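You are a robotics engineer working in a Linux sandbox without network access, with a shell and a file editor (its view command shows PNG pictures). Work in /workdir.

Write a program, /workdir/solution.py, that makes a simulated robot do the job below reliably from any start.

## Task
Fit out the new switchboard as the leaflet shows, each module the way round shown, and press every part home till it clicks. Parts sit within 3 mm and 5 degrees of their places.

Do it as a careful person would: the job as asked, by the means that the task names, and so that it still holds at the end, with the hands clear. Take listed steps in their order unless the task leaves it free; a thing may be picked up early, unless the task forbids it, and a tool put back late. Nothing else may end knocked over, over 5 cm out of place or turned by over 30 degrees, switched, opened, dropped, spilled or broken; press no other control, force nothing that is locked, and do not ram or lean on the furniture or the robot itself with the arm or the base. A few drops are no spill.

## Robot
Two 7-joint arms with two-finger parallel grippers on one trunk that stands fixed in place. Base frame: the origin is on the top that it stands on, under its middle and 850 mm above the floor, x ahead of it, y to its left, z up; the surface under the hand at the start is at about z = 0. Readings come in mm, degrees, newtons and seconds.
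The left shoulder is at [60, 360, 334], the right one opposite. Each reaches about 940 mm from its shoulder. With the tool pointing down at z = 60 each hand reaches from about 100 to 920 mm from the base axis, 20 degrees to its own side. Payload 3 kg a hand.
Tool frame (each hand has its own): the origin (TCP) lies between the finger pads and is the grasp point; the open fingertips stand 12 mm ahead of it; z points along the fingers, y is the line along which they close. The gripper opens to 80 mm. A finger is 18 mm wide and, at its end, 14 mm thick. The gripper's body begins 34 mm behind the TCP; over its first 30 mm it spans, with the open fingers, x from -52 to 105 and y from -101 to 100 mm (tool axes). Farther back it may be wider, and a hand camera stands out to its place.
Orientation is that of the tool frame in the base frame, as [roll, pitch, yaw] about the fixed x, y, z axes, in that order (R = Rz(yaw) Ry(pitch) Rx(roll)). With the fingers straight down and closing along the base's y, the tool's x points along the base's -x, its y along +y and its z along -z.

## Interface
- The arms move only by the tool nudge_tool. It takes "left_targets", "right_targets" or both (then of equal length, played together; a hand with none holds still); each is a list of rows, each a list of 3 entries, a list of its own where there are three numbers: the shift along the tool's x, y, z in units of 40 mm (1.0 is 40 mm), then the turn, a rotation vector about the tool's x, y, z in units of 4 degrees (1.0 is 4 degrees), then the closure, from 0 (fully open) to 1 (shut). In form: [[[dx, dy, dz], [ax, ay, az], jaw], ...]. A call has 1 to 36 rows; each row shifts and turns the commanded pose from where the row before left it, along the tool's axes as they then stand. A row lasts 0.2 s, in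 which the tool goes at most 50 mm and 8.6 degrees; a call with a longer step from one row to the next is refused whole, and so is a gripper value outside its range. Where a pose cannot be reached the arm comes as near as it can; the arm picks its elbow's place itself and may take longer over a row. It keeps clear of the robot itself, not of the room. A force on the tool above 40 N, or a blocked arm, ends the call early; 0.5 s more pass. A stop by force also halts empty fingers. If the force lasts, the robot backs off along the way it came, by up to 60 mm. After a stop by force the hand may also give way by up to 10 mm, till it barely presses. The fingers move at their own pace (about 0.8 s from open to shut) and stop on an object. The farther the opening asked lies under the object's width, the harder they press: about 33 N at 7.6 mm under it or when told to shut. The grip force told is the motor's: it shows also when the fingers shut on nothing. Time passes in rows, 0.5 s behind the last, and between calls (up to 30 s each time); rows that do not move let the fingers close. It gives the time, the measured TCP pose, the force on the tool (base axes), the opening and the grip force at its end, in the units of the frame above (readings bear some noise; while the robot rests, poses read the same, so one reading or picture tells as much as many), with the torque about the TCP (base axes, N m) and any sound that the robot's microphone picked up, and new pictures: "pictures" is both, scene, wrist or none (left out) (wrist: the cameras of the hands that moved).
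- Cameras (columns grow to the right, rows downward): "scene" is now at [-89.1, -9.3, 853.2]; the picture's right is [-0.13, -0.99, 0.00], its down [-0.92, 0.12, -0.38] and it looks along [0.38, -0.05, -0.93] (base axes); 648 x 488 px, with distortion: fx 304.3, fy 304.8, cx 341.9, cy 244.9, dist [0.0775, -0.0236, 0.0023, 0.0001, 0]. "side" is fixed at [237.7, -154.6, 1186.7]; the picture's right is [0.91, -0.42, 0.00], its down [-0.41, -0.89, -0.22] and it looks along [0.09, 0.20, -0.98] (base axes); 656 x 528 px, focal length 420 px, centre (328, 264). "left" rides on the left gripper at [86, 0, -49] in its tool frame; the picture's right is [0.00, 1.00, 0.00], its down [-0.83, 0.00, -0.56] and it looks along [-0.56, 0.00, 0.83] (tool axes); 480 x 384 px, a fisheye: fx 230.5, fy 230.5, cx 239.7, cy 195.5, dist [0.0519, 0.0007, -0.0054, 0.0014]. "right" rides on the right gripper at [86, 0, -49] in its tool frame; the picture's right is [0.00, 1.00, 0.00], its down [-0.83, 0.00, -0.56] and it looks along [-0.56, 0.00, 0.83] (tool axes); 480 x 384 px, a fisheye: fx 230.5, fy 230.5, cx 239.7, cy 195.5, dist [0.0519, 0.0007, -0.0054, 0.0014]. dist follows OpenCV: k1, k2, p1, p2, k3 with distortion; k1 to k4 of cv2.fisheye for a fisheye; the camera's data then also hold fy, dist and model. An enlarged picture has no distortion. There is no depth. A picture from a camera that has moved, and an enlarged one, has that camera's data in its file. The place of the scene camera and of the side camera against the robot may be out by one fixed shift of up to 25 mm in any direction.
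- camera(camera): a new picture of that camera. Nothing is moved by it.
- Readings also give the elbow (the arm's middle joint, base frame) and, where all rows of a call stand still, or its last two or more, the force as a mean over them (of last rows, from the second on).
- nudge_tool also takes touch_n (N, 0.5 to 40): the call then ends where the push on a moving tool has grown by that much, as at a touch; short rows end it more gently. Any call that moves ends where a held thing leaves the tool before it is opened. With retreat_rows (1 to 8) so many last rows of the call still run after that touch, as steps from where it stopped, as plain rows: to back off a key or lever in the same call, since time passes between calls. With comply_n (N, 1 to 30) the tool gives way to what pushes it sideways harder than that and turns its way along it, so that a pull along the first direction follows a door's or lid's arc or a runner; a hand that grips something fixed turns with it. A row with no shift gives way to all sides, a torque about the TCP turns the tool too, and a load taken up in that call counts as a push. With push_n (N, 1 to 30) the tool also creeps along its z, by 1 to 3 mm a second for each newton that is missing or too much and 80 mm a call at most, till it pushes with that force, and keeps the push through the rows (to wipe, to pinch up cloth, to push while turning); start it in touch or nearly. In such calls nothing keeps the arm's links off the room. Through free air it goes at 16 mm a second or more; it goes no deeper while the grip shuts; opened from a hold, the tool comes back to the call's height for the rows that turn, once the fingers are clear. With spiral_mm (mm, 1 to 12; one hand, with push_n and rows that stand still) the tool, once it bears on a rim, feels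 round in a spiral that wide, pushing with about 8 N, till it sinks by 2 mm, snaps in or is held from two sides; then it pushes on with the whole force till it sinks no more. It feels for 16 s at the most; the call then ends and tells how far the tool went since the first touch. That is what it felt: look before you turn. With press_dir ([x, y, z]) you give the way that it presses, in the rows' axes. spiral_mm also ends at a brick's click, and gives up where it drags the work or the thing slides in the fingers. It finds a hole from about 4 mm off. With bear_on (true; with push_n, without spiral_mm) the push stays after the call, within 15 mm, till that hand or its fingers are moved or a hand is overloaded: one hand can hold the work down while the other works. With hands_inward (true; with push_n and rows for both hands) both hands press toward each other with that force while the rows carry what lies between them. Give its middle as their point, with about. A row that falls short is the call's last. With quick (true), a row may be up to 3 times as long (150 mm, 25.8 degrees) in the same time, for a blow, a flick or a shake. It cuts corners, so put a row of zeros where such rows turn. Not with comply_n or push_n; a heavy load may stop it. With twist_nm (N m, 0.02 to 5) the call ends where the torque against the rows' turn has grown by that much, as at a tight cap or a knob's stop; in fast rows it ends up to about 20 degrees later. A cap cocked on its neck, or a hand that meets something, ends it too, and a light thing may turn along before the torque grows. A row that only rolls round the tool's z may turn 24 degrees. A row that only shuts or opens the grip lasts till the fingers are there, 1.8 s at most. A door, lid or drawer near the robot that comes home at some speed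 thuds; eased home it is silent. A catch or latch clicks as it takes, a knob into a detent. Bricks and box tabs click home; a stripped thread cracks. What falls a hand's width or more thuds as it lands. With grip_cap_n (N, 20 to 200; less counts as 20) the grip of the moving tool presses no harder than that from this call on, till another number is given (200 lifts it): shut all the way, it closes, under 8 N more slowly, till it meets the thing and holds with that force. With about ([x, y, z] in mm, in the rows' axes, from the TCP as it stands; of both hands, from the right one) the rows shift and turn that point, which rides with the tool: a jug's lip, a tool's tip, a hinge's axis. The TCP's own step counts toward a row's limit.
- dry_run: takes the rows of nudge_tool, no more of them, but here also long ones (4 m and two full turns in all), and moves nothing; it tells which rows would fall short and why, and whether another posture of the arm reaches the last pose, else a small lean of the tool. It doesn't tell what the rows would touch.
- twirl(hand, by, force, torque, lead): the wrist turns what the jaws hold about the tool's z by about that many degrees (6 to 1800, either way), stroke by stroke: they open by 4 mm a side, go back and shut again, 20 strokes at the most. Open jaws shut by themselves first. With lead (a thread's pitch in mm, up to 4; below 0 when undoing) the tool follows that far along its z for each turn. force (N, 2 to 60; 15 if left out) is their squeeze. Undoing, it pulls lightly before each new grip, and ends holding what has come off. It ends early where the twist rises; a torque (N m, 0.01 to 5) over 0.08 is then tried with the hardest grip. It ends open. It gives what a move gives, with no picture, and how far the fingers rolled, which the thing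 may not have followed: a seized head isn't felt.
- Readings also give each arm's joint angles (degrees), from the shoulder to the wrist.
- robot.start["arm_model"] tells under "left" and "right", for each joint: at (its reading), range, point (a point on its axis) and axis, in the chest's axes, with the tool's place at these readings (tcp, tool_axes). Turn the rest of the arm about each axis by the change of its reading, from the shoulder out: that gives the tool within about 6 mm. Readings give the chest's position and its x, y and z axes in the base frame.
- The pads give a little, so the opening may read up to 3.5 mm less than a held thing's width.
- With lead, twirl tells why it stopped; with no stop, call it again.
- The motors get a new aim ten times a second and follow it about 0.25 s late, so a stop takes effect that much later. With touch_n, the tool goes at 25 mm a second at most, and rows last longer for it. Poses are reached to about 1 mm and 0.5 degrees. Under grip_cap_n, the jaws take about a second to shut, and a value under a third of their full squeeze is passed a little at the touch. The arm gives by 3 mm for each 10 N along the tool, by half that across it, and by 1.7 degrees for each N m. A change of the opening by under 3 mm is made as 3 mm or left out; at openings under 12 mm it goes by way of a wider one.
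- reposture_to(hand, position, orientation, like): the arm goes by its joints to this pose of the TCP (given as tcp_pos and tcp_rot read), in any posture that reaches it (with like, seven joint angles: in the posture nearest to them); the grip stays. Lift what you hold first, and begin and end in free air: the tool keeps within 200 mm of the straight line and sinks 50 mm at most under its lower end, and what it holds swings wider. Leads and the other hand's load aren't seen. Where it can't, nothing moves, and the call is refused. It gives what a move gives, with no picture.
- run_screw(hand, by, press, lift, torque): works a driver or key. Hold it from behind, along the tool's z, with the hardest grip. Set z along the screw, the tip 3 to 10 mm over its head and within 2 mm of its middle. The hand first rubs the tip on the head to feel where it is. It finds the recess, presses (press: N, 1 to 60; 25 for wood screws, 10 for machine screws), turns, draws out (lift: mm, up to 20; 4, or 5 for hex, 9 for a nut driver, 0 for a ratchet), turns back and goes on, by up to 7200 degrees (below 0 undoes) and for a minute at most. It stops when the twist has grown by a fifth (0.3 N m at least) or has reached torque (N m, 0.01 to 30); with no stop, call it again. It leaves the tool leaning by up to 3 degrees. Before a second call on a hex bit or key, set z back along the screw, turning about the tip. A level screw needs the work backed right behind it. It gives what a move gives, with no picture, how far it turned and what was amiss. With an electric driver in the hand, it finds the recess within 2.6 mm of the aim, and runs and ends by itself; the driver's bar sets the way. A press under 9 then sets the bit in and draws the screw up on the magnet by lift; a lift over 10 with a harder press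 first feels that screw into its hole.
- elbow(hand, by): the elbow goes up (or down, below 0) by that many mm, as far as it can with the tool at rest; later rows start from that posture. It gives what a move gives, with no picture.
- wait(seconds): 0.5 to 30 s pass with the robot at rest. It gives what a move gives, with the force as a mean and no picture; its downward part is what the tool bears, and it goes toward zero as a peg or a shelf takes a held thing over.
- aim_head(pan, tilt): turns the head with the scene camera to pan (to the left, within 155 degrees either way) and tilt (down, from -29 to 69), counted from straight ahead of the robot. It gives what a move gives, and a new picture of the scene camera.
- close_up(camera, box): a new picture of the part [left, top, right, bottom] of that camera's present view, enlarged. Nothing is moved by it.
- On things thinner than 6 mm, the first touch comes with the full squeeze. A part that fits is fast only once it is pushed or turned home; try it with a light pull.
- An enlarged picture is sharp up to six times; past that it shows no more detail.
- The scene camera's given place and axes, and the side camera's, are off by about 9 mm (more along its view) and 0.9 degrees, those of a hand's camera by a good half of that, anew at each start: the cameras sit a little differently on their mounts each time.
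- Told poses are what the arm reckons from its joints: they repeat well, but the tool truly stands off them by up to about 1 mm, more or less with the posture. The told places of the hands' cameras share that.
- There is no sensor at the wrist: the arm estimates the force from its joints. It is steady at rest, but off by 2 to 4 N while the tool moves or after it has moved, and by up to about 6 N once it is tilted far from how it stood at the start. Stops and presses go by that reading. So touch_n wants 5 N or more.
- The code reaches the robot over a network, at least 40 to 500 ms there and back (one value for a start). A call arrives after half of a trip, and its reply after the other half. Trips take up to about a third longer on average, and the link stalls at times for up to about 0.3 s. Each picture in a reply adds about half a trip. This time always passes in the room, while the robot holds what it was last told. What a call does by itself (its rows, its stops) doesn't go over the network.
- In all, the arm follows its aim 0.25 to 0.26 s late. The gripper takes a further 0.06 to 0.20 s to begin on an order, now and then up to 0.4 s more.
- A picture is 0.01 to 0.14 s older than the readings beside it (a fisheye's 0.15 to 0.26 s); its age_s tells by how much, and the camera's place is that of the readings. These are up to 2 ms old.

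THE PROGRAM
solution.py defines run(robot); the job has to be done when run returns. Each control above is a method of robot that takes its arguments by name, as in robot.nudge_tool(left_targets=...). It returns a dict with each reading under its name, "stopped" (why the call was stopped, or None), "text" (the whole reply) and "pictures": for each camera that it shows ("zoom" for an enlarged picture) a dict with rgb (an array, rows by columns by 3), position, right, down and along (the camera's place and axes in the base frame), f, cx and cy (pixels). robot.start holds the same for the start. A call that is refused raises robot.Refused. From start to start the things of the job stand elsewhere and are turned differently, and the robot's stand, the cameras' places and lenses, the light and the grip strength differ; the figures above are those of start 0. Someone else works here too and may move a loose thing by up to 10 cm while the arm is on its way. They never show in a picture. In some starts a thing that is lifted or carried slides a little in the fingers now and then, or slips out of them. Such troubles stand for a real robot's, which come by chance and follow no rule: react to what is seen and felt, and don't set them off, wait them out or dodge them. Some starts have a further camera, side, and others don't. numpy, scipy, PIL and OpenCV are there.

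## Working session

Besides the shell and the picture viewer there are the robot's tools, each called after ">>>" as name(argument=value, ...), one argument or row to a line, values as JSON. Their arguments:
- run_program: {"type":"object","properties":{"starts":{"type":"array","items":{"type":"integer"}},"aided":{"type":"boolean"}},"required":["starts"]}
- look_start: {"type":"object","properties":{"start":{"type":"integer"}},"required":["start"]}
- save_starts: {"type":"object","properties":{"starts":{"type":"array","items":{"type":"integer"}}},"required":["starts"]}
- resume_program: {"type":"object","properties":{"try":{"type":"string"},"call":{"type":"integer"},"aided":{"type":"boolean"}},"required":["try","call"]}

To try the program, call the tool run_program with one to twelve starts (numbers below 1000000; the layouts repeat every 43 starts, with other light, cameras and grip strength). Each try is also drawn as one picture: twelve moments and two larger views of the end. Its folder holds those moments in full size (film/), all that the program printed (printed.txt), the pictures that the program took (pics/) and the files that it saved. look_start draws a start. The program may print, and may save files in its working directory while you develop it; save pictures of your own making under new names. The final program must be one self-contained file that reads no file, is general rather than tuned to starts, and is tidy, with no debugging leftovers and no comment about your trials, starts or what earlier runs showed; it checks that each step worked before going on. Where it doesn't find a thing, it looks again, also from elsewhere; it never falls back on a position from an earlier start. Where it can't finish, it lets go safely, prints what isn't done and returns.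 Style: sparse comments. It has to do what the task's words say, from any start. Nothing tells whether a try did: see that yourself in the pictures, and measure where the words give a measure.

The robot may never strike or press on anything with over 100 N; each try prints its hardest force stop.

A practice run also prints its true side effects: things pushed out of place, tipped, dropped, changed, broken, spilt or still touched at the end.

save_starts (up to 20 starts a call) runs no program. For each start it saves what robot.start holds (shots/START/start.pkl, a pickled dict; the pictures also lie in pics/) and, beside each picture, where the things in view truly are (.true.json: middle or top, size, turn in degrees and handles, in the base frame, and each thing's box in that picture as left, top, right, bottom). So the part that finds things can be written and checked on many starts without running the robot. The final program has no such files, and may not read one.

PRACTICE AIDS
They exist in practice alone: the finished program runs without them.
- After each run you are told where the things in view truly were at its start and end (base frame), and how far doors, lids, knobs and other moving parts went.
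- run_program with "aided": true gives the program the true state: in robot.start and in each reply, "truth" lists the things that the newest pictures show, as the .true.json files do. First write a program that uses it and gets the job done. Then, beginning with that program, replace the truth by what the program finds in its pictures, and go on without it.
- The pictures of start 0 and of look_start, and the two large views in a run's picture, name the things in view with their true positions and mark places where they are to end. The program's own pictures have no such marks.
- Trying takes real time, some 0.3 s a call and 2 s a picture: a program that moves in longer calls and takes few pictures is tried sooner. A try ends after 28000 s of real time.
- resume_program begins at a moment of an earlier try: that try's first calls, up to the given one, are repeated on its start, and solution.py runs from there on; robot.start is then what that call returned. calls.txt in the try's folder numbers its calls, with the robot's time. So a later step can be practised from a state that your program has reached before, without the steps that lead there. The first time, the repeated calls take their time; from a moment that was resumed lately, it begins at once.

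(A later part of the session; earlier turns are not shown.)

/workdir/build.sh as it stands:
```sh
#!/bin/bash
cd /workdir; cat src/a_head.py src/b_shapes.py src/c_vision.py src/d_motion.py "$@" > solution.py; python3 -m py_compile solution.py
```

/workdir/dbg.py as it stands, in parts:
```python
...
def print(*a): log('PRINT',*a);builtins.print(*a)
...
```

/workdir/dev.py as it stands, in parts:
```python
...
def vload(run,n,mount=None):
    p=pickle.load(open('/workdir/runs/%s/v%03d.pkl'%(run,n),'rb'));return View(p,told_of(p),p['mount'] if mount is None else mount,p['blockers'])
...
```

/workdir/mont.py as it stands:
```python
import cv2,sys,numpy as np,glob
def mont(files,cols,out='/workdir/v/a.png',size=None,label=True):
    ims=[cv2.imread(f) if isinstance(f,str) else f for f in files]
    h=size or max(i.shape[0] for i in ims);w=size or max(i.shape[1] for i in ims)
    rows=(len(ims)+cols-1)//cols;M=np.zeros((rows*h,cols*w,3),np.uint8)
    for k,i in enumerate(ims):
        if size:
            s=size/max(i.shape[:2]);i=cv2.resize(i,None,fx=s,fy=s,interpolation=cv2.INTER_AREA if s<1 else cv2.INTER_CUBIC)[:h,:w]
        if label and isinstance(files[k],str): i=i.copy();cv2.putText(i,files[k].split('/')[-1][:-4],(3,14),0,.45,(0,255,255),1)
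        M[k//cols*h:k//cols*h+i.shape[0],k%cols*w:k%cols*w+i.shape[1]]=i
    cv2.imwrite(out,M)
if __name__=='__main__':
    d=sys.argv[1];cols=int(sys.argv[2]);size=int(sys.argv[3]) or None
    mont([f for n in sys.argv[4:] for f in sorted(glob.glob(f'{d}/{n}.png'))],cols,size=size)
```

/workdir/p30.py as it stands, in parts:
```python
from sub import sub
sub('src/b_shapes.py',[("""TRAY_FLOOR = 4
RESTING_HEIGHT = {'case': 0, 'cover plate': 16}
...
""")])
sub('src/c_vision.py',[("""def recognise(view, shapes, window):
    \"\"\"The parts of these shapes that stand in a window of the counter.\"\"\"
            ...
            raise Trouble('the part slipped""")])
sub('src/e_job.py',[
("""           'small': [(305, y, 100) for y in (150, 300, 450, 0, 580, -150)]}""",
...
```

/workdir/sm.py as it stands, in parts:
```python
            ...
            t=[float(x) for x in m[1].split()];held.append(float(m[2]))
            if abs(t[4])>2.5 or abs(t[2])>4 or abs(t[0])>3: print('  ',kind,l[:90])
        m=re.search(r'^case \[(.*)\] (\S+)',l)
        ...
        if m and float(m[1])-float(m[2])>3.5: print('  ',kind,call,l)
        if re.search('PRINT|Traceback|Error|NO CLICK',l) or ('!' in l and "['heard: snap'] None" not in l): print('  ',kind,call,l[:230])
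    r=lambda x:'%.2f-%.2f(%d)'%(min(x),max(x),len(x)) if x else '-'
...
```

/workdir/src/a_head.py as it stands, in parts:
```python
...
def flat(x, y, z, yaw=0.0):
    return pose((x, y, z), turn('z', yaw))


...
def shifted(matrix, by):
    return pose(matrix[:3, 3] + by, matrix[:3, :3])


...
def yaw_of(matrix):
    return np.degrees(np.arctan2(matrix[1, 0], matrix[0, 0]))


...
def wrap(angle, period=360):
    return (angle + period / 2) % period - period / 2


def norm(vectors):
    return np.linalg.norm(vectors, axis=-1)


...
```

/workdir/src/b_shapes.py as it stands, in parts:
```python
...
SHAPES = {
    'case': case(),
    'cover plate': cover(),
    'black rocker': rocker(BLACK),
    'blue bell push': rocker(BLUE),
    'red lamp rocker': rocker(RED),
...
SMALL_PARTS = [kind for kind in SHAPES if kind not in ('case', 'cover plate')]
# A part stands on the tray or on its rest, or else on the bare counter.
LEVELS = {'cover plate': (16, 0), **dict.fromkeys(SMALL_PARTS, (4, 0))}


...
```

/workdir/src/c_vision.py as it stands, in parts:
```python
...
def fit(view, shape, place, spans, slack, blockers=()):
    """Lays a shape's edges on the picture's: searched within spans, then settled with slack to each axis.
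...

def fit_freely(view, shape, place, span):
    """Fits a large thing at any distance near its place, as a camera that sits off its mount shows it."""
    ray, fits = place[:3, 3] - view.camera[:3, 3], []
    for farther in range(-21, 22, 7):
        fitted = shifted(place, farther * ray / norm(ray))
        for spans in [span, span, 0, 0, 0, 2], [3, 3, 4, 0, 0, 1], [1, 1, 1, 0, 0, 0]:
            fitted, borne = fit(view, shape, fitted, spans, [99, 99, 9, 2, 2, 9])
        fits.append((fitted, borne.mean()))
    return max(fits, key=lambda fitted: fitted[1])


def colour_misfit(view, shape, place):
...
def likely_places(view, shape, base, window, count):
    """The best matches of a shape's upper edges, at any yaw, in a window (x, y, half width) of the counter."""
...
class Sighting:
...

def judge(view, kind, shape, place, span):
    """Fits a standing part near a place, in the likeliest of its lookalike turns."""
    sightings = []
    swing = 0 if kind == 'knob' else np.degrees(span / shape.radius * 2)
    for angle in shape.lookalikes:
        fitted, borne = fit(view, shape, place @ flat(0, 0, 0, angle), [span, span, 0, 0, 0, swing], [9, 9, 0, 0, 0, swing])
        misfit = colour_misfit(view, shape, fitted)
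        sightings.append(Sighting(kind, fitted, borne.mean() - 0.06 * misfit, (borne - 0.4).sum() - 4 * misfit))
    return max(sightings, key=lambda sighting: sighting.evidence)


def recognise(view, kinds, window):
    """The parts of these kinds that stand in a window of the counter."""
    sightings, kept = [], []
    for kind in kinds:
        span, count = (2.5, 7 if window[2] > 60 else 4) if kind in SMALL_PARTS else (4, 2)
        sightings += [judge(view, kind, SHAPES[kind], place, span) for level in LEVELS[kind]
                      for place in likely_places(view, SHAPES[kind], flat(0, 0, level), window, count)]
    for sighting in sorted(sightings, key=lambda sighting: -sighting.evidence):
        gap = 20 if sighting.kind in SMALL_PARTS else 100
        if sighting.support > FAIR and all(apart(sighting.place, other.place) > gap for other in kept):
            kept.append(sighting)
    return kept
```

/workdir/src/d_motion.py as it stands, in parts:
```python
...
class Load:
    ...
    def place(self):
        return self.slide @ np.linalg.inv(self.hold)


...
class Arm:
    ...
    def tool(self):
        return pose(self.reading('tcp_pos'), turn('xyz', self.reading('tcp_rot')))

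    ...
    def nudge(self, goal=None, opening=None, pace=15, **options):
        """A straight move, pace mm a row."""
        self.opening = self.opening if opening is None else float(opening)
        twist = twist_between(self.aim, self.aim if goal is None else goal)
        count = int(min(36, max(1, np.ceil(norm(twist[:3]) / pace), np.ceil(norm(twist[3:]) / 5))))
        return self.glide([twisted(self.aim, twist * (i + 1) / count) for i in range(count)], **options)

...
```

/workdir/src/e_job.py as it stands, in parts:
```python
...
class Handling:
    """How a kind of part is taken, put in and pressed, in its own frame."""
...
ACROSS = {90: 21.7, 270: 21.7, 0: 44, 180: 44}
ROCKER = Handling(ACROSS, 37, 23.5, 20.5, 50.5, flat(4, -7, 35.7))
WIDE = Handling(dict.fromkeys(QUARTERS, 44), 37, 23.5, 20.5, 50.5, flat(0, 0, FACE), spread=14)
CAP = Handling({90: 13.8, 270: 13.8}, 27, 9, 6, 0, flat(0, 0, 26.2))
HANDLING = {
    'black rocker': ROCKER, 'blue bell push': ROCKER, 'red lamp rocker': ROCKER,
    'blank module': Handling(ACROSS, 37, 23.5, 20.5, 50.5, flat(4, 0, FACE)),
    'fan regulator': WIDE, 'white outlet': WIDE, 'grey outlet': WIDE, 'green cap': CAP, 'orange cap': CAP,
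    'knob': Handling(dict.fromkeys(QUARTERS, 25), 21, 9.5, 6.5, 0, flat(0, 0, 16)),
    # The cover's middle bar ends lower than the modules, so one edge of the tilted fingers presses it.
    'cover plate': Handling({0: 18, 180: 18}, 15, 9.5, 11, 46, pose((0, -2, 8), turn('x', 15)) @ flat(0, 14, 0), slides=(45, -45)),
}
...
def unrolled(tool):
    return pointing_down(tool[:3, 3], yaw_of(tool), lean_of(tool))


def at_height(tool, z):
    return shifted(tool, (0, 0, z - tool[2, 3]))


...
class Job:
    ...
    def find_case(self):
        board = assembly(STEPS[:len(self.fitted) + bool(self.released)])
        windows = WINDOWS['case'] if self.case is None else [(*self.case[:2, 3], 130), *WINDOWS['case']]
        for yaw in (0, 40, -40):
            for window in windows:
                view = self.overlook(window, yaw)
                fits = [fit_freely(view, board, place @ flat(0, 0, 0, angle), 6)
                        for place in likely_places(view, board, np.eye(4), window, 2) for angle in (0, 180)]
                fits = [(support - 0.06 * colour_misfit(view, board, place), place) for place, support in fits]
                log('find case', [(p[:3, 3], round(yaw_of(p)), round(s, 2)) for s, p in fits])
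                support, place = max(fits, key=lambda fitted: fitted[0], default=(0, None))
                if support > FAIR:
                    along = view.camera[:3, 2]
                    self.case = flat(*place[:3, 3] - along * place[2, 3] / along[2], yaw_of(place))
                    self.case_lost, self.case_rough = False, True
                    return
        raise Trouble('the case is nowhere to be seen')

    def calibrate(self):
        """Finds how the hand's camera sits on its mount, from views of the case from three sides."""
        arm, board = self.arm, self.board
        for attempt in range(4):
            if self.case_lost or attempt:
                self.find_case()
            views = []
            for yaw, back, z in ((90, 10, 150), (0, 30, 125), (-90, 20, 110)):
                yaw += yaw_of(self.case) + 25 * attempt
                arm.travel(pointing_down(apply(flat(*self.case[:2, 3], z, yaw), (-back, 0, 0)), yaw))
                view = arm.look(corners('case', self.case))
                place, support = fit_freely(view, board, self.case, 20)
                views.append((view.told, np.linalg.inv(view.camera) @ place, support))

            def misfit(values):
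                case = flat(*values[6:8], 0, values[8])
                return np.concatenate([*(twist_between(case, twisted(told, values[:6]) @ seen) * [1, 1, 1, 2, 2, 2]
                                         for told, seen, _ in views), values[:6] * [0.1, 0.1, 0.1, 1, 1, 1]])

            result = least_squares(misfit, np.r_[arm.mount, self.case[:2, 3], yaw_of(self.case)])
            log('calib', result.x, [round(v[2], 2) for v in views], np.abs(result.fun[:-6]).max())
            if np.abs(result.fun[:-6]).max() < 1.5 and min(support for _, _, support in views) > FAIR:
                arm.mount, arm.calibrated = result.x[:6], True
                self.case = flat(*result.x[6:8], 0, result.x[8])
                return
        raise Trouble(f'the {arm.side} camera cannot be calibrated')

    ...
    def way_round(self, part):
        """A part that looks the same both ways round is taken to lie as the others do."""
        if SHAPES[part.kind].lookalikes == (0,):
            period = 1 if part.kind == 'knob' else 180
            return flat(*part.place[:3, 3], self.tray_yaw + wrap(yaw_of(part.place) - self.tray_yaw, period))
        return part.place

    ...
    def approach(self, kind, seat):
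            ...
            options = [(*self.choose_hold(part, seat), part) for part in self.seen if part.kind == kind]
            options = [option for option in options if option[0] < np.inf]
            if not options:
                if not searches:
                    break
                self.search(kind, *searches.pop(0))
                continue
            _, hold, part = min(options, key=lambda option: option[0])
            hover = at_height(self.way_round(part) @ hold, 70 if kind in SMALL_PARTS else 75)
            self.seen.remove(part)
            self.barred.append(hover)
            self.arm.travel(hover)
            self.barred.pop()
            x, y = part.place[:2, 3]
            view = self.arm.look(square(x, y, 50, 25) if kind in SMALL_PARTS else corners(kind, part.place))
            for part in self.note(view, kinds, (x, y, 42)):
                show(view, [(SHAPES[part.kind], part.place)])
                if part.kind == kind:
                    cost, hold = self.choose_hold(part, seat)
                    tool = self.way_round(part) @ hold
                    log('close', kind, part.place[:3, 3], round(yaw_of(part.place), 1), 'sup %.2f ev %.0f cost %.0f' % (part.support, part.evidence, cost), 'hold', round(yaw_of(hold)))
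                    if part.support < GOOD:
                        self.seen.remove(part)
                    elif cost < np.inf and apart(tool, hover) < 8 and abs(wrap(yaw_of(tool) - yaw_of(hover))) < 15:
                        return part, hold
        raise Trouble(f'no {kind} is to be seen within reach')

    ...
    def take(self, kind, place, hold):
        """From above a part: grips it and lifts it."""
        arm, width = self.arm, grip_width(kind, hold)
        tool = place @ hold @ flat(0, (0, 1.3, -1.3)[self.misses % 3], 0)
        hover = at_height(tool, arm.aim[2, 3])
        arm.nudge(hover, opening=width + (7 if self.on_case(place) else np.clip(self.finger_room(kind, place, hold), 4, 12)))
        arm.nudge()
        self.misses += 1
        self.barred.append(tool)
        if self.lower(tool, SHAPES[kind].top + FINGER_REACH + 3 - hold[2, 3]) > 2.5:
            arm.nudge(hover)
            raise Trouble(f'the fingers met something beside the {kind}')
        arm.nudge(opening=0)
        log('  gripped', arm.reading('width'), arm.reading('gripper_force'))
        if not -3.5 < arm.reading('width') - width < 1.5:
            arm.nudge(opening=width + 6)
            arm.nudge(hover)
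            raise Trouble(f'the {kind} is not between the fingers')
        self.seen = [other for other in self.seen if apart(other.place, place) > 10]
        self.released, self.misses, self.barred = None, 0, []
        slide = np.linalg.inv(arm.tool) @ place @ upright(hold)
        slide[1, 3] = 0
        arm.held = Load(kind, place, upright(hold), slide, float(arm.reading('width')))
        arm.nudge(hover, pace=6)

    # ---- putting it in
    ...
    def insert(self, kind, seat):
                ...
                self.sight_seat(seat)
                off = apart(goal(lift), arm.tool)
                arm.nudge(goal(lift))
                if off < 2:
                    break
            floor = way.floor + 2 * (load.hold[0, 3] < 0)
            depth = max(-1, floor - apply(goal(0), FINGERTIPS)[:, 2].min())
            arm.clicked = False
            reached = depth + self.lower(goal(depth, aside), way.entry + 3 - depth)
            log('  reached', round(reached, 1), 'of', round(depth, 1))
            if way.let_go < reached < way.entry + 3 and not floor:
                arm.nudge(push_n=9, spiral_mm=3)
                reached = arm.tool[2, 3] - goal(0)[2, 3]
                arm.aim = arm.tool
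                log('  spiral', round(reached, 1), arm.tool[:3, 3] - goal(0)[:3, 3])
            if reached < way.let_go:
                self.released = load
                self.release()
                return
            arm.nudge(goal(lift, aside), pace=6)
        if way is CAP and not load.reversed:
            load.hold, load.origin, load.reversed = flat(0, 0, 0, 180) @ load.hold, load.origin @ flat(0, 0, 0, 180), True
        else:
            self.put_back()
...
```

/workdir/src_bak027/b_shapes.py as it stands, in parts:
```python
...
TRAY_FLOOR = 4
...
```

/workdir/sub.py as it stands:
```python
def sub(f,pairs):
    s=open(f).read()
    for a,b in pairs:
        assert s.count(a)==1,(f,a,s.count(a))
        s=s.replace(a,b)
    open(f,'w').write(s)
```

```bash
cd /workdir && grep -c RUB runs/032_*/log.txt | tr '\n' ' '; cat > t35.py <<'EOF'
from dev import *
def fit_free(view, shape, place, span, tilt):
    ray, fits = place[:3, 3] - view.camera[:3, 3], []
    for farther in range(-21, 22, 7):
        fitted = shifted(place, farther * ray / norm(ray))
        for spans in [span, span, 0, 0, 0, 2], [0, 3, 4, tilt, 0, 0], [3, 0, 4, 0, tilt, 0], [3, 3, 4, 0, 0, 1], [1, 1, 1, 0, 0, 0]:
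            fitted, borne = fit(view, shape, fitted, spans, [99, 99, 9, 2+tilt, 2+tilt, 9])
        fits.append((fitted, borne.mean()))
    return max(fits, key=lambda fitted: fitted[1])
sh=SHAPES['cover plate']
for n,w in ((38,(300,-385,130)),(39,(252,-345,42)),(40,(300,-385,130)),(41,(337,-366,42)),(43,(300,-230,130)),(51,(337,-366,42))):
    v=vload('032_start1',n);t=time.time()
    for p in likely_places(v,sh,flat(0,0,16),w,2):
        q,s=fit_free(v,sh,p,4,6)
        print(n,p[:3,3],'->',q[:3,3],Rotation.from_matrix(q[:3,:3]).as_euler('xyz',degrees=True),round(s,2),round(colour_misfit(v,sh,q),1),round(time.time()-t,1))
EOF
python3 t35.py
```

```text
runs/032_start1/log.txt:0 runs/032_start20/log.txt:0 runs/032_start22/log.txt:1 runs/032_start23/log.txt:0 runs/032_start24/log.txt:0 runs/032_start25/log.txt:0 runs/032_start26/log.txt:0 runs/032_start27/log.txt:0 runs/032_start28/log.txt:0 runs/032_start29/log.txt:0 38 [ 251. -344.   16.] -> [ 251.62 -345.21   15.19] [ 0.31 -0.25 98.39] 0.77 0.2 1.4
38 [ 254. -368.   16.] -> [ 249.16 -371.42    6.16] [ 2.84 -1.35 97.42] 0.5 0.2 2.0
39 [ 252. -345.   16.] -> [ 251.81 -345.5    16.25] [ -0.08   0.04 -81.64] 0.94 0.1 2.1
39 [ 258. -387.   16.] -> [ 258.03 -387.9    16.07] [ -0.09   0.17 -81.65] 0.6 1.4 3.5
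40 [ 338. -368.   16.] -> [ 337.07 -366.51   14.49] [  6.27  -0.65 106.13] 0.76 0.1 1.4
40 [ 326. -326.   16.] -> [ 325.06 -324.98   14.85] [  6.49  -0.55 106.16] 0.53 0.9 2.1
41 [ 334. -366.   16.] -> [ 336.37 -366.72   14.56] [  6.51  -0.96 106.03] 0.94 0.0 2.1
41 [ 340. -390.   16.] -> [ 342.73 -388.87   14.18] [  6.51  -0.93 106.02] 0.62 0.1 3.7
43 [ 338. -360.   16.] -> [ 336.83 -366.2    14.36] [  6.39  -0.95 106.04] 0.74 0.0 1.5
43 [ 401. -345.   16.] -> [ 403.55 -346.69   23.35] [ -3.39  -0.64 106.2 ] 0.35 1.6 2.4
51 [ 334. -366.   16.] -> [ 336.49 -366.56   14.98] [  6.61  -0.95 106.02] 0.93 0.0 2.3
51 [ 346. -408.   16.] -> [ 348.28 -407.75   14.13] [  6.55  -1.06 106.02] 0.59 1.3 3.9
```

```bash
cd /workdir && cat > p31.py <<'EOF'
from sub import sub
sub('src/b_shapes.py',[("""# A part stands on the tray or on its rest, or else on the bare counter.
LEVELS = {'cover plate': (16, 0), **dict.fromkeys(SMALL_PARTS, (4, 0))}
""","""COUNTER, TRAY_FLOOR, COVER_REST, CASE_TOP = 0, 4, 16, 36
""")])
sub('src/c_vision.py',[
("""def fit_freely(view, shape, place, span):
    \"\"\"Fits a large thing at any distance near its place, as a camera that sits off its mount shows it.\"\"\"
    ray, fits = place[:3, 3] - view.camera[:3, 3], []
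    for farther in range(-21, 22, 7):
        fitted = shifted(place, farther * ray / norm(ray))
        for spans in [span, span, 0, 0, 0, 2], [3, 3, 4, 0, 0, 1], [1, 1, 1, 0, 0, 0]:
            fitted, borne = fit(view, shape, fitted, spans, [99, 99, 9, 2, 2, 9])
        fits.append((fitted, borne.mean()))
    return max(fits, key=lambda fitted: fitted[1])
""","""def fit_freely(view, shape, place, span, tilt=0):
    \"\"\"Fits a thing at any distance near its place, and at a tilt of up to about so many degrees.\"\"\"
    ray, fits = place[:3, 3] - view.camera[:3, 3], []
    tilts = [[0, 3, 4, tilt, 0, 0], [3, 0, 4, 0, tilt, 0]] if tilt else []
    for farther in range(-21, 22, 7):
        fitted = shifted(place, farther * ray / norm(ray))
        for spans in [span, span, 0, 0, 0, 2], *tilts, [3, 3, 4, 0, 0, 1], [1, 1, 1, 0, 0, 0]:
            fitted, borne = fit(view, shape, fitted, spans, [99, 99, 9, 2 + tilt, 2 + tilt, 9])
        fits.append((fitted, borne))
    return max(fits, key=lambda fitted: fitted[1].mean())
"""),
("""def judge(view, kind, shape, place, span):
    \"\"\"Fits a standing part near a place, in the likeliest of its lookalike turns.\"\"\"
    sightings = []
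    swing = 0 if kind == 'knob' else np.degrees(span / shape.radius * 2)
    for angle in shape.lookalikes:
        fitted, borne = fit(view, shape, place @ flat(0, 0, 0, angle), [span, span, 0, 0, 0, swing], [9, 9, 0, 0, 0, swing])
        misfit = colour_misfit(view, shape, fitted)
        sightings.append(Sighting(kind, fitted, borne.mean() - 0.06 * misfit, (borne - 0.4).sum() - 4 * misfit))
    return max(sightings, key=lambda sighting: sighting.evidence)
""","""def weigh(view, kind, place, borne):
    misfit = colour_misfit(view, SHAPES[kind], place)
    return Sighting(kind, place, borne.mean() - 0.06 * misfit, (borne - 0.4).sum() - 4 * misfit)


def standing(view, kind, window):
    \"\"\"Where a small part may stand upright, each in the likeliest of its lookalike turns.\"\"\"
    shape = SHAPES[kind]
    swing = 0 if kind == 'knob' else np.degrees(5 / shape.radius)
    for level in TRAY_FLOOR, COUNTER:
        for place in likely_places(view, shape, flat(0, 0, level), window, 7 if window[2] > 60 else 4):
            fits = [fit(view, shape, place @ flat(0, 0, 0, angle), [2.5, 2.5, 0, 0, 0, swing], [9, 9, 0, 0, 0, swing])
                    for angle in shape.lookalikes]
            yield max((weigh(view, kind, *fitted) for fitted in fits), key=lambda sighting: sighting.evidence)


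def lying(view, kind, window):
    \"\"\"Where the cover may lie, level or askew.\"\"\"
    for place in likely_places(view, SHAPES[kind], flat(0, 0, COVER_REST), window, 2):
        yield weigh(view, kind, *fit_freely(view, SHAPES[kind], place, 4, 7))
"""),
("""    sightings, kept = [], []
    for kind in kinds:
        span, count = (2.5, 7 if window[2] > 60 else 4) if kind in SMALL_PARTS else (4, 2)
        sightings += [judge(view, kind, SHAPES[kind], place, span) for level in LEVELS[kind]
                      for place in likely_places(view, SHAPES[kind], flat(0, 0, level), window, count)]
    for sighting""","""    sightings = [sighting for kind in kinds for sighting in (standing if kind in SMALL_PARTS else lying)(view, kind, window)]
    kept = []
    for sighting""")])
sub('src/e_job.py',[
("(support - 0.06 * colour_misfit(view, board, place), place) for place, support in fits]","(borne.mean() - 0.06 * colour_misfit(view, board, place), place) for place, borne in fits]"),
("""                place, support = fit_freely(view, board, self.case, 20)
                views.append((view.told, np.linalg.inv(view.camera) @ place, support))""","""                place, borne = fit_freely(view, board, self.case, 20)
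                views.append((view.told, np.linalg.inv(view.camera) @ place, borne.mean()))"""),
("ROCKER = Handling(ACROSS, 37,","ROCKER = Handling(ACROSS, 34,"),
("44), 37, 23.5,","44), 34, 23.5,"),
("Handling(ACROSS, 37, 23.5, 20.5, 50.5, flat(4, 0","Handling(ACROSS, 34, 23.5, 20.5, 50.5, flat(4, 0"),
("27, 9, 6, 0, flat","26, 9, 6, 0, flat"),
("21, 9.5, 6.5, 0, flat","17, 9.5, 6.5, 0, flat"),
("15, 9.5, 11, 46, pose","12.5, 9.5, 11, 46, pose"),
("if reached < way.let_go:","if reached < max(way.let_go, depth + 1.2):"),
("way.entry + 3 - depth)","max(way.entry + 3 - depth, 3))"),
("""            hover = at_height(self.way_round(part) @ hold, 70 if kind in SMALL_PARTS else 75)
""","""            tool = self.way_round(part) @ hold
            hover = unrolled(at_height(tool, tool[2, 3] + (32 if kind in SMALL_PARTS else 46)))
"""),
("""            return flat(*part.place[:3, 3], self.tray_yaw + wrap(yaw_of(part.place) - self.tray_yaw, period))
""","""            off = yaw_of(part.place) - self.tray_yaw
            return part.place @ flat(0, 0, 0, wrap(off, period) - off)
"""),
])
EOF
python3 p31.py && grep -n "LEVELS\|judge" src/[a-e]_*.py | grep -v old; sed -n '/def approach/,/def lower/p' src/e_job.py
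```

```text
    def approach(self, kind, seat):
        """Brings the hand over a part of this kind, as a fresh close look shows it; gives the part and the hold."""
        kinds = SMALL_PARTS if kind in SMALL_PARTS else [kind]
        windows = WINDOWS.get(kind) or sorted(WINDOWS['tray'], key=lambda window: abs(window[1] - self.last_known))
        searches = [(window, yaw) for yaw in (0, 40) for window in windows]
        for _ in range(len(searches) + 8):
            options = [(*self.choose_hold(part, seat), part) for part in self.seen if part.kind == kind]
            options = [option for option in options if option[0] < np.inf]
            if not options:
                if not searches:
                    break
                self.search(kind, *searches.pop(0))
                continue
            _, hold, part = min(options, key=lambda option: option[0])
            tool = self.way_round(part) @ hold
            hover = unrolled(at_height(tool, tool[2, 3] + (32 if kind in SMALL_PARTS else 46)))
            self.seen.remove(part)
            self.barred.append(hover)
            self.arm.travel(hover)
            self.barred.pop()
            x, y = part.place[:2, 3]
            view = self.arm.look(square(x, y, 50, 25) if kind in SMALL_PARTS else corners(kind, part.place))
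            for part in self.note(view, kinds, (x, y, 42)):
                show(view, [(SHAPES[part.kind], part.place)])
                if part.kind == kind:
                    cost, hold = self.choose_hold(part, seat)
                    tool = self.way_round(part) @ hold
                    log('close', kind, part.place[:3, 3], round(yaw_of(part.place), 1), 'sup %.2f ev %.0f cost %.0f' % (part.support, part.evidence, cost), 'hold', round(yaw_of(hold)))
                    if part.support < GOOD:
                        self.seen.remove(part)
                    elif cost < np.inf and apart(tool, hover) < 8 and abs(wrap(yaw_of(tool) - yaw_of(hover))) < 15:
                        return part, hold
        raise Trouble(f'no {kind} is to be seen within reach')

    def lower(self, goal, gap):
```

```bash
cd /workdir && python3 - <<'EOF'
from sub import sub
sub('src/e_job.py',[("        arm.nudge(hover, pace=6)\n","        arm.nudge(unrolled(hover), pace=6)\n")])
s=open('sm.py').read()
s=s.replace("            if abs(t[4])>2.5 or","            if abs(t[4]-9)<2 and kind!='cover plate': t[4]-=9\n            if abs(t[4])>2.5 or").replace("'PRINT|Traceback|Error|NO CLICK'","'PRINT(?! Every)|Traceback|Error|NO CLICK|RUB|spiral'").replace("print('  ',kind,call,l[:230])","print('  ',kind,call,re.sub(r'\\[v\\d+\\] ','',l)[:170])")
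open('sm.py','w').write(s)
EOF
./build.sh src/e_job.py dbg.py
```

```text
(no output)
```

>>> run_program(
  starts=[1,20,5,10,18,17],
)

```text
start 1: the program ran to its end; ended at 1924 s after 1078 calls; force stops 0; side effects: none; picture: runs/033_start1/film.png
truly, at the start (base frame, mm): switchboard case middle [271.0, 1.0, 18.0], turned -18.0 degrees; black rocker middle [233.0, 335.0, 23.0], turned -90.0 degrees; black rocker middle [233.0, 415.0, 23.0], turned -90.0 degrees; blue bell push middle [234.0, 215.0, 23.0], turned -90.0 degrees; blank module middle [234.0, 295.0, 21.0], turned -90.0 degrees; fan regulator middle [307.0, 315.0, 25.0], turned -90.0 degrees; white outlet module middle [308.0, 235.0, 21.0], turned -90.0 degrees; black rocker middle [234.0, 255.0, 23.0], turned -90.0 degrees; red lamp rocker middle [233.0, 375.0, 23.0], turned -90.0 degrees; grey outlet module middle [307.0, 395.0, 21.0], turned -90.0 degrees; black fan knob middle [373.0, 315.0, 12.0], turned -90.0 degrees; green safety cap middle [373.0, 395.0, 17.0], turned -90.0 degrees; cover plate middle [252.0, -345.0, 20.0], turned -82.0 degrees; orange safety cap middle [374.0, 235.0, 17.0], turned -90.0 degrees; sink light switch middle [638.0, 350.0, 268.0], turned to -7.0 degrees (shut -7.0, open 7.0); ceiling light switch middle [638.0, 374.0, 265.0], turned to 7.0 degrees (shut -7.0, open 7.0)
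truly, at the end (base frame, mm): switchboard case middle [273.0, 2.0, 18.0], turned -19.0 degrees; black rocker middle [233.0, 335.0, 23.0], turned -90.0 degrees; black rocker middle [230.0, 51.0, 31.0], turned -19.0 degrees; blue bell push middle [273.0, 36.0, 31.0], turned -19.0 degrees; blank module middle [294.0, 29.0, 29.0], turned -19.0 degrees; fan regulator middle [326.0, 18.0, 33.0], turned -19.0 degrees; white outlet module middle [290.0, 224.0, 26.0], turned 159.0 degrees; black rocker middle [251.0, 44.0, 31.0], turned -19.0 degrees; red lamp rocker middle [233.0, 375.0, 23.0], turned -90.0 degrees; grey outlet module middle [307.0, 395.0, 21.0], turned -90.0 degrees; black fan knob middle [352.0, 337.0, 12.0], turned -89.0 degrees; green safety cap middle [373.0, 395.0, 17.0], turned -90.0 degrees; cover plate middle [252.0, -345.0, 20.0], turned -82.0 degrees; orange safety cap middle [374.0, 235.0, 17.0], turned -90.0 degrees; ceiling light switch middle [638.0, 374.0, 265.0], turned to 7.0 degrees (shut -7.0, open 7.0); kettle lid middle [419.0, -796.0, 185.0], turned to -0.0 degrees (shut 0.0, open 80.0)
truly, parts that move: sink light switch turns from -7 (shut) to 7 (open) degrees: -7 at the start, -7 to -7 on the way, -7 at the end; ceiling light switch turns from -7 (shut) to 7 (open) degrees: 7 at the start, 7 to 7 on the way, 7 at the end; right socket switch turns from -7 (shut) to 7 (open) degrees: -7 at the start, -7 to -7 on the way, -7 at the end; left socket switch turns from -7 (shut) to 7 (open) degrees: -7 at the start, -7 to -7 on the way, -7 at the end; kettle lid turns from 0 (shut) to 80 (open) degrees: -0 at the start, -0 to -0 on the way, -0 at the end
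install: the part slipped out of the fingers
install: no white outlet is to be seen within reach
install: no white outlet is to be seen within reach
install: no white outlet is to be seen within reach
install: no white outlet is to be seen within reach
install: no white outlet is to be seen within reach
install: no white outlet is to be seen within reach
Not fitted: white outlet, black rocker, red lamp rocker, grey outlet, cover plate, knob, green cap, orange cap

start 20: the program ran to its end; ended at 970 s after 657 calls; force stops 0; side effects: none; picture: runs/033_start20/film.png
truly, at the start (base frame, mm): switchboard case middle [232.0, -27.0, 18.0], turned 43.0 degrees; black rocker middle [226.0, 326.0, 23.0], turned -88.0 degrees; black rocker middle [223.0, 406.0, 23.0], turned -88.0 degrees; blue bell push middle [231.0, 207.0, 23.0], turned -88.0 degrees; blank module middle [228.0, 287.0, 21.0], turned -88.0 degrees; fan regulator middle [301.0, 309.0, 25.0], turned -88.0 degrees; white outlet module middle [304.0, 229.0, 21.0], turned -88.0 degrees; black rocker middle [230.0, 247.0, 23.0], turned -88.0 degrees; red lamp rocker middle [225.0, 366.0, 23.0], turned -88.0 degrees; grey outlet module middle [298.0, 389.0, 21.0], turned -88.0 degrees; black fan knob middle [367.0, 312.0, 12.0], turned -88.0 degrees; green safety cap middle [364.0, 392.0, 17.0], turned -88.0 degrees; cover plate middle [290.0, -383.0, 20.0], turned -87.0 degrees; orange safety cap middle [370.0, 232.0, 17.0], turned -88.0 degrees; ceiling light switch middle [638.0, 374.0, 265.0], turned to 7.0 degrees (shut -7.0, open 7.0); sink light switch middle [638.0, 350.0, 268.0], turned to -7.0 degrees (shut -7.0, open 7.0)
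truly, at the end (base frame, mm): switchboard case middle [231.0, -28.0, 18.0], turned 43.0 degrees; black rocker middle [245.0, -59.0, 31.0], turned 43.0 degrees; black rocker middle [168.0, -43.0, 31.0], turned 43.0 degrees; blue bell push middle [201.0, -12.0, 32.0], turned 43.0 degrees; blank module middle [217.0, 4.0, 29.0], turned 43.0 degrees; fan regulator middle [242.0, 26.0, 33.0], turned 42.0 degrees; white outlet module middle [220.0, -82.0, 29.0], turned 43.0 degrees; black rocker middle [184.0, -27.0, 31.0], turned 43.0 degrees; red lamp rocker middle [261.0, -44.0, 31.0], turned 43.0 degrees; grey outlet module middle [285.0, -21.0, 29.0], turned 43.0 degrees; black fan knob middle [242.0, 26.0, 53.0], turned 43.0 degrees; green safety cap middle [220.0, -82.0, 50.0], turned 43.0 degrees; cover plate middle [231.0, -28.0, 40.0], turned 43.0 degrees; orange safety cap middle [285.0, -21.0, 50.0], turned 43.0 degrees; ceiling light switch middle [638.0, 374.0, 265.0], turned to 7.0 degrees (shut -7.0, open 7.0); sink light switch middle [638.0, 350.0, 268.0], turned to -7.0 degrees (shut -7.0, open 7.0)
truly, parts that move: ceiling light switch turns from -7 (shut) to 7 (open) degrees: 7 at the start, 7 to 7 on the way, 7 at the end; sink light switch turns from -7 (shut) to 7 (open) degrees: -7 at the start, -7 to -7 on the way, -7 at the end; right socket switch turns from -7 (shut) to 7 (open) degrees: -7 at the start, -7 to -7 on the way, -7 at the end; left socket switch turns from -7 (shut) to 7 (open) degrees: -7 at the start, -7 to -7 on the way, -7 at the end; kettle lid turns from 0 (shut) to 80 (open) degrees: -0 at the start, -0 to -0 on the way, -0 at the end
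Every part has clicked home.

start 5: the program ran to its end; ended at 953 s after 638 calls; force stops 1, the hardest at 52 N; side effects: none; picture: runs/033_start5/film.png
truly, at the start (base frame, mm): switchboard case middle [262.0, -23.0, 18.0], turned 77.0 degrees; black rocker middle [230.0, 328.0, 23.0], turned -91.0 degrees; black rocker middle [232.0, 408.0, 23.0], turned -91.0 degrees; blue bell push middle [228.0, 208.0, 23.0], turned -91.0 degrees; blank module middle [230.0, 288.0, 21.0], turned -91.0 degrees; fan regulator middle [304.0, 306.0, 25.0], turned -91.0 degrees; white outlet module middle [302.0, 226.0, 21.0], turned -91.0 degrees; black rocker middle [229.0, 248.0, 23.0], turned -91.0 degrees; red lamp rocker middle [231.0, 368.0, 23.0], turned -91.0 degrees; grey outlet module middle [294.0, 398.0, 21.0], turned -96.0 degrees; black fan knob middle [370.0, 305.0, 12.0], turned -91.0 degrees; green safety cap middle [372.0, 385.0, 17.0], turned -91.0 degrees; cover plate middle [347.0, -392.0, 20.0], turned -92.0 degrees; orange safety cap middle [368.0, 225.0, 17.0], turned -91.0 degrees; ceiling light switch middle [638.0, 374.0, 265.0], turned to 7.0 degrees (shut -7.0, open 7.0); sink light switch middle [638.0, 350.0, 268.0], turned to -7.0 degrees (shut -7.0, open 7.0)
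truly, at the end (base frame, mm): switchboard case middle [262.0, -23.0, 18.0], turned 77.0 degrees; black rocker middle [291.0, -41.0, 31.0], turned 77.0 degrees; black rocker middle [219.0, -70.0, 31.0], turned 77.0 degrees; blue bell push middle [228.0, -26.0, 31.0], turned 77.0 degrees; blank module middle [234.0, -5.0, 29.0], turned 77.0 degrees; fan regulator middle [241.0, 28.0, 33.0], turned 77.0 degrees; white outlet module middle [283.0, -74.0, 29.0], turned 77.0 degrees; black rocker middle [224.0, -49.0, 31.0], turned 77.0 degrees; red lamp rocker middle [296.0, -19.0, 31.0], turned 77.0 degrees; grey outlet module middle [304.0, 14.0, 29.0], turned 78.0 degrees; black fan knob middle [241.0, 28.0, 53.0], turned 105.0 degrees; green safety cap middle [283.0, -74.0, 50.0], turned 77.0 degrees; cover plate middle [262.0, -23.0, 40.0], turned 77.0 degrees; orange safety cap middle [304.0, 14.0, 50.0], turned 77.0 degrees; kettle lid middle [444.0, -716.0, 185.0], turned to -0.0 degrees (shut 0.0, open 80.0); ceiling light switch middle [638.0, 374.0, 265.0], turned to 7.0 degrees (shut -7.0, open 7.0)
truly, parts that move: ceiling light switch turns from -7 (shut) to 7 (open) degrees: 7 at the start, 7 to 7 on the way, 7 at the end; sink light switch turns from -7 (shut) to 7 (open) degrees: -7 at the start, -7 to -7 on the way, -7 at the end; right socket switch turns from -7 (shut) to 7 (open) degrees: -7 at the start, -7 to -7 on the way, -7 at the end; left socket switch turns from -7 (shut) to 7 (open) degrees: -7 at the start, -7 to -7 on the way, -7 at the end; kettle lid turns from 0 (shut) to 80 (open) degrees: -0 at the start, -0 to -0 on the way, -0 at the end
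Every part has clicked home.

start 10: the program ran to its end; ended at 1129 s after 692 calls; force stops 1, the hardest at 41 N; side effects: none; picture: runs/033_start10/film.png
truly, at the start (base frame, mm): switchboard case middle [253.0, 13.0, 18.0], turned 146.0 degrees; black rocker middle [233.0, 347.0, 23.0], turned -91.0 degrees; black rocker middle [234.0, 427.0, 23.0], turned -91.0 degrees; blue bell push middle [232.0, 227.0, 23.0], turned -91.0 degrees; blank module middle [232.0, 307.0, 21.0], turned -91.0 degrees; fan regulator middle [307.0, 327.0, 25.0], turned -91.0 degrees; white outlet module middle [306.0, 247.0, 21.0], turned -91.0 degrees; black rocker middle [232.0, 267.0, 23.0], turned -91.0 degrees; red lamp rocker middle [233.0, 387.0, 23.0], turned -91.0 degrees; grey outlet module middle [307.0, 407.0, 21.0], turned -91.0 degrees; black fan knob middle [373.0, 326.0, 12.0], turned -91.0 degrees; green safety cap middle [373.0, 406.0, 17.0], turned -91.0 degrees; cover plate middle [283.0, -383.0, 20.0], turned -82.0 degrees; orange safety cap middle [372.0, 246.0, 17.0], turned -91.0 degrees; sink light switch middle [638.0, 350.0, 268.0], turned to -7.0 degrees (shut -7.0, open 7.0); ceiling light switch middle [638.0, 374.0, 265.0], turned to 7.0 degrees (shut -7.0, open 7.0)
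truly, at the end (base frame, mm): switchboard case middle [251.0, 7.0, 18.0], turned 146.0 degrees; black rocker middle [278.0, 27.0, 31.0], turned 146.0 degrees; black rocker middle [279.0, -51.0, 31.0], turned 146.0 degrees; blue bell push middle [242.0, -26.0, 31.0], turned 146.0 degrees; blank module middle [224.0, -12.0, 29.0], turned 146.0 degrees; fan regulator middle [196.0, 6.0, 33.0], turned 146.0 degrees; white outlet module middle [306.0, 9.0, 29.0], turned 146.0 degrees; black rocker middle [261.0, -38.0, 31.0], turned 146.0 degrees; red lamp rocker middle [259.0, 40.0, 31.0], turned 146.0 degrees; grey outlet module middle [231.0, 59.0, 29.0], turned 146.0 degrees; black fan knob middle [196.0, 6.0, 53.0], turned 134.0 degrees; green safety cap middle [306.0, 9.0, 50.0], turned 146.0 degrees; cover plate middle [251.0, 7.0, 40.0], turned 146.0 degrees; orange safety cap middle [231.0, 59.0, 50.0], turned 146.0 degrees; kettle lid middle [421.0, -710.0, 185.0], turned to -0.0 degrees (shut 0.0, open 80.0); ceiling light switch middle [638.0, 374.0, 265.0], turned to 7.0 degrees (shut -7.0, open 7.0)
truly, parts that move: sink light switch turns from -7 (shut) to 7 (open) degrees: -7 at the start, -7 to -7 on the way, -7 at the end; ceiling light switch turns from -7 (shut) to 7 (open) degrees: 7 at the start, 7 to 7 on the way, 7 at the end; right socket switch turns from -7 (shut) to 7 (open) degrees: -7 at the start, -7 to -7 on the way, -7 at the end; kettle lid turns from 0 (shut) to 80 (open) degrees: -0 at the start, -0 to -0 on the way, -0 at the end; kettle switch turns from 0 (shut) to 12 (open) degrees: -0 at the start, -0 to -0 on the way, -0 at the end
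install: the part slipped out of the fingers
install: the case is not where it was
Every part has clicked home.

start 18: the program ran to its end; ended at 1005 s after 703 calls; force stops 0; side effects: none; picture: runs/033_start18/film.png
truly, at the start (base frame, mm): switchboard case middle [246.0, -85.0, 18.0], turned 121.0 degrees; black rocker middle [242.0, 348.0, 23.0], turned -92.0 degrees; black rocker middle [244.0, 428.0, 23.0], turned -92.0 degrees; blue bell push middle [238.0, 228.0, 23.0], turned -92.0 degrees; blank module middle [241.0, 308.0, 21.0], turned -92.0 degrees; fan regulator middle [309.0, 319.0, 25.0], turned -101.0 degrees; white outlet module middle [313.0, 246.0, 21.0], turned -92.0 degrees; black rocker middle [240.0, 268.0, 23.0], turned -92.0 degrees; red lamp rocker middle [243.0, 388.0, 23.0], turned -92.0 degrees; grey outlet module middle [321.0, 396.0, 21.0], turned -102.0 degrees; black fan knob middle [381.0, 324.0, 12.0], turned -92.0 degrees; green safety cap middle [383.0, 404.0, 17.0], turned -92.0 degrees; cover plate middle [316.0, -387.0, 20.0], turned -83.0 degrees; orange safety cap middle [379.0, 244.0, 17.0], turned -92.0 degrees; sink light switch middle [638.0, 350.0, 268.0], turned to -7.0 degrees (shut -7.0, open 7.0); right socket switch middle [638.0, 294.0, 211.0], turned to -7.0 degrees (shut -7.0, open 7.0)
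truly, at the end (base frame, mm): switchboard case middle [243.0, -90.0, 18.0], turned 121.0 degrees; black rocker middle [276.0, -83.0, 31.0], turned 121.0 degrees; black rocker middle [233.0, -135.0, 31.0], turned 121.0 degrees; blue bell push middle [221.0, -116.0, 31.0], turned 121.0 degrees; blank module middle [210.0, -97.0, 29.0], turned 121.0 degrees; fan regulator middle [193.0, -67.0, 33.0], turned 121.0 degrees; white outlet module middle [294.0, -112.0, 29.0], turned 121.0 degrees; black rocker middle [244.0, -154.0, 31.0], turned 121.0 degrees; red lamp rocker middle [265.0, -64.0, 31.0], turned 121.0 degrees; grey outlet module middle [248.0, -34.0, 29.0], turned 121.0 degrees; black fan knob middle [193.0, -67.0, 53.0], turned 121.0 degrees; green safety cap middle [294.0, -112.0, 50.0], turned 120.0 degrees; cover plate middle [243.0, -90.0, 40.0], turned 120.0 degrees; orange safety cap middle [248.0, -34.0, 50.0], turned 121.0 degrees; ceiling light switch middle [638.0, 374.0, 265.0], turned to 7.0 degrees (shut -7.0, open 7.0); sink light switch middle [638.0, 350.0, 268.0], turned to -7.0 degrees (shut -7.0, open 7.0)
truly, parts that move: sink light switch turns from -7 (shut) to 7 (open) degrees: -7 at the start, -7 to -7 on the way, -7 at the end; right socket switch turns from -7 (shut) to 7 (open) degrees: -7 at the start, -7 to -7 on the way, -7 at the end; kettle lid turns from 0 (shut) to 80 (open) degrees: -0 at the start, -0 to -0 on the way, -0 at the end; ceiling light switch turns from -7 (shut) to 7 (open) degrees: 7 at the start, 7 to 7 on the way, 7 at the end
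Every part has clicked home.

start 17: the program ran to its end; ended at 978 s after 682 calls; force stops 0; side effects: none; picture: runs/033_start17/film.png
truly, at the start (base frame, mm): switchboard case middle [240.0, -10.0, 18.0], turned 143.0 degrees; black rocker middle [239.0, 335.0, 23.0], turned -90.0 degrees; black rocker middle [239.0, 415.0, 23.0], turned -90.0 degrees; blue bell push middle [239.0, 215.0, 23.0], turned -90.0 degrees; blank module middle [239.0, 295.0, 21.0], turned -90.0 degrees; fan regulator middle [313.0, 315.0, 25.0], turned -90.0 degrees; white outlet module middle [313.0, 235.0, 21.0], turned -90.0 degrees; black rocker middle [239.0, 255.0, 23.0], turned -90.0 degrees; red lamp rocker middle [239.0, 375.0, 23.0], turned -90.0 degrees; grey outlet module middle [313.0, 395.0, 21.0], turned -90.0 degrees; black fan knob middle [379.0, 315.0, 12.0], turned -90.0 degrees; green safety cap middle [379.0, 395.0, 17.0], turned -90.0 degrees; cover plate middle [291.0, -350.0, 20.0], turned -97.0 degrees; orange safety cap middle [379.0, 235.0, 17.0], turned -90.0 degrees; sink light switch middle [638.0, 350.0, 268.0], turned to -7.0 degrees (shut -7.0, open 7.0); ceiling light switch middle [638.0, 374.0, 265.0], turned to 7.0 degrees (shut -7.0, open 7.0)
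truly, at the end (base frame, mm): switchboard case middle [240.0, -14.0, 18.0], turned 143.0 degrees; black rocker middle [268.0, 4.0, 31.0], turned 143.0 degrees; black rocker middle [248.0, -60.0, 32.0], turned 143.0 degrees; blue bell push middle [230.0, -47.0, 31.0], turned 142.0 degrees; blank module middle [211.0, -33.0, 29.0], turned 143.0 degrees; fan regulator middle [185.0, -12.0, 33.0], turned 143.0 degrees; white outlet module middle [295.0, -16.0, 29.0], turned 143.0 degrees; black rocker middle [265.0, -74.0, 32.0], turned 143.0 degrees; red lamp rocker middle [251.0, 19.0, 31.0], turned 143.0 degrees; grey outlet module middle [223.0, 39.0, 29.0], turned 144.0 degrees; black fan knob middle [185.0, -12.0, 53.0], turned 143.0 degrees; green safety cap middle [295.0, -16.0, 50.0], turned 143.0 degrees; cover plate middle [240.0, -14.0, 40.0], turned 143.0 degrees; orange safety cap middle [223.0, 39.0, 50.0], turned 144.0 degrees; kettle lid middle [454.0, -753.0, 185.0], turned to -0.0 degrees (shut 0.0, open 80.0); ceiling light switch middle [638.0, 374.0, 265.0], turned to 7.0 degrees (shut -7.0, open 7.0)
truly, parts that move: sink light switch turns from -7 (shut) to 7 (open) degrees: -7 at the start, -7 to -7 on the way, -7 at the end; ceiling light switch turns from -7 (shut) to 7 (open) degrees: 7 at the start, 7 to 7 on the way, 7 at the end; right socket switch turns from -7 (shut) to 7 (open) degrees: -7 at the start, -7 to -7 on the way, -7 at the end; left socket switch turns from -7 (shut) to 7 (open) degrees: -7 at the start, -7 to -7 on the way, -7 at the end; kettle lid turns from 0 (shut) to 80 (open) degrees: -0 at the start, -0 to -0 on the way, -0 at the end
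install: the case is not where it was
Every part has clicked home.
```

```bash
cd /workdir; python3 sm.py 033 | uniq | head -70
```

```text
##### 033_start1 END calls 1078
   blue bell push [v015] held [-0.74 -0.04  5.02  0.05  0.39 -0.11] 0.79 0.81
   white outlet 248    ! 265 [309. 236. 103.] w 0.0 [] stopped (left hand): the held thing left the tool; the commanded pose is now the measured one
   white outlet 248 PRINT install: the part slipped out of the fingers
   white outlet 248 PRINT install: no white outlet is to be seen within reach
   white outlet 248 PRINT Not fitted: white outlet, black rocker, red lamp rocker, grey outlet, cover plate, knob, green cap, orange cap
   forces 15 15 14 12 18 | held 0.76-0.85(5) case 0.75-0.85(10) close 0.73-0.91(6) insp 0.52-0.93(5) refused 1
##### 033_start10 END calls 692
   grey outlet 407    ! FORCE 442 stopped in row 1 (left hand): the force on the tool passed its limit at 41 N (the readings are from after the stop); the commanded pose is now the measured
   grey outlet 407    ! 442 [232.  62.  57.] w 14.0 ['heard: snap'] stopped in row 1 (left hand): the force on the tool passed its limit at 41 N (the readings are from after the stop); the 
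   cover plate 444    ! 500 [ 313. -434.  130.] w 0.0 [] stopped (right hand): the held thing left the tool; the commanded pose is now the measured one
   cover plate 444 PRINT install: the part slipped out of the fingers
   orange cap 643   reached 7.2 of -1
   orange cap 643   spiral 1.7 [-2.02 -1.56  1.72]
   orange cap 643 PRINT install: the case is not where it was
   forces 18 22 18 14 19 16 20 17 7 24 20 18 18 | held 0.71-0.84(13) case 0.59-0.77(26) close 0.63-0.92(14) insp 0.55-0.88(14) refused 4
##### 033_start17 END calls 682
   black rocker 78   press 15.0/3 15.0/6 14.7/9 12.6/7 10.7/6 10.0/10 9.0/10 8.2/12 7.4/15 7.4/17 5.7/17 3.3/15 2.5/17 1.4/20 1.3/24 1.2/27 0.8/32 NO CLICK
   blue bell push 135 PRINT install: the case is not where it was
   green cap 602   reached 10.8 of -1
   green cap 602    ! 629 [295. -16.  64.] w 13.4 [] stopped in row 1 (left hand): it sank and bears again, or is held from two sides; the commanded pose is now the measured one
   green cap 602   spiral 3.6 [1.17 1.94 3.63]
   forces 15 32X 25 7 18 25 18 18 22 17 22 24 12 | held 0.60-0.83(17) case 0.51-0.84(29) close 0.65-0.97(13) insp 0.48-0.89(13) refused 8
##### 033_start18 END calls 703
   orange cap 667   reached 7.8 of -1
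   orange cap 667    ! 688 [247. -34.  62.] w 13.3 ['heard: snap'] stopped in row 1 (left hand): it sank and bears again, or is held from two sides; the commanded pose is now the measured 
   orange cap 667   spiral 0.6 [0.51 0.19 0.59]
   forces 20 20 19 13 22 21 18 19 17 19 24 16 7 | held 0.74-0.90(14) case 0.62-0.80(26) close 0.60-0.92(13) insp 0.57-0.97(13) refused 6
##### 033_start20 END calls 657
   red lamp rocker [v031] held [ 1.47  0.32  4.88  0.16  9.02 -0.29] 0.72 0.72
   orange cap 615   reached 9.5 of -1
   orange cap 615    ! 637 [285. -21.  64.] w 13.3 [] stopped in row 1 (left hand): it sank and bears again, or is held from two sides; the commanded pose is now the measured one
   orange cap 615   spiral 2.3 [ 0.49 -0.85  2.29]
   forces 14 15 15 13 12 24 16 13 23 13 21 16 26 | held 0.66-0.89(15) case 0.44-0.85(27) close 0.64-0.89(13) insp 0.66-0.89(13) refused 4
##### 033_start5 END calls 638
   fan regulator 220    ! FORCE 255 stopped in row 1 (left hand): the force on the tool passed its limit at 52 N (the readings are from after the stop); the commanded pose is now the measured
   fan regulator 220    ! 255 [240.  29.  58.] w 14.4 ['heard: snap'] stopped in row 1 (left hand): the force on the tool passed its limit at 52 N (the readings are from after the stop); the 
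   grey outlet [v033] held [ 0.32  0.39  5.66  0.14 -3.81 -0.05] 0.85 0.85
   forces 10 12 10 13 6 15 11 10 17 19 24 17 13 | held 0.72-0.89(13) case 0.61-0.86(25) close 0.71-0.97(13) insp 0.63-0.95(13) refused 4
```

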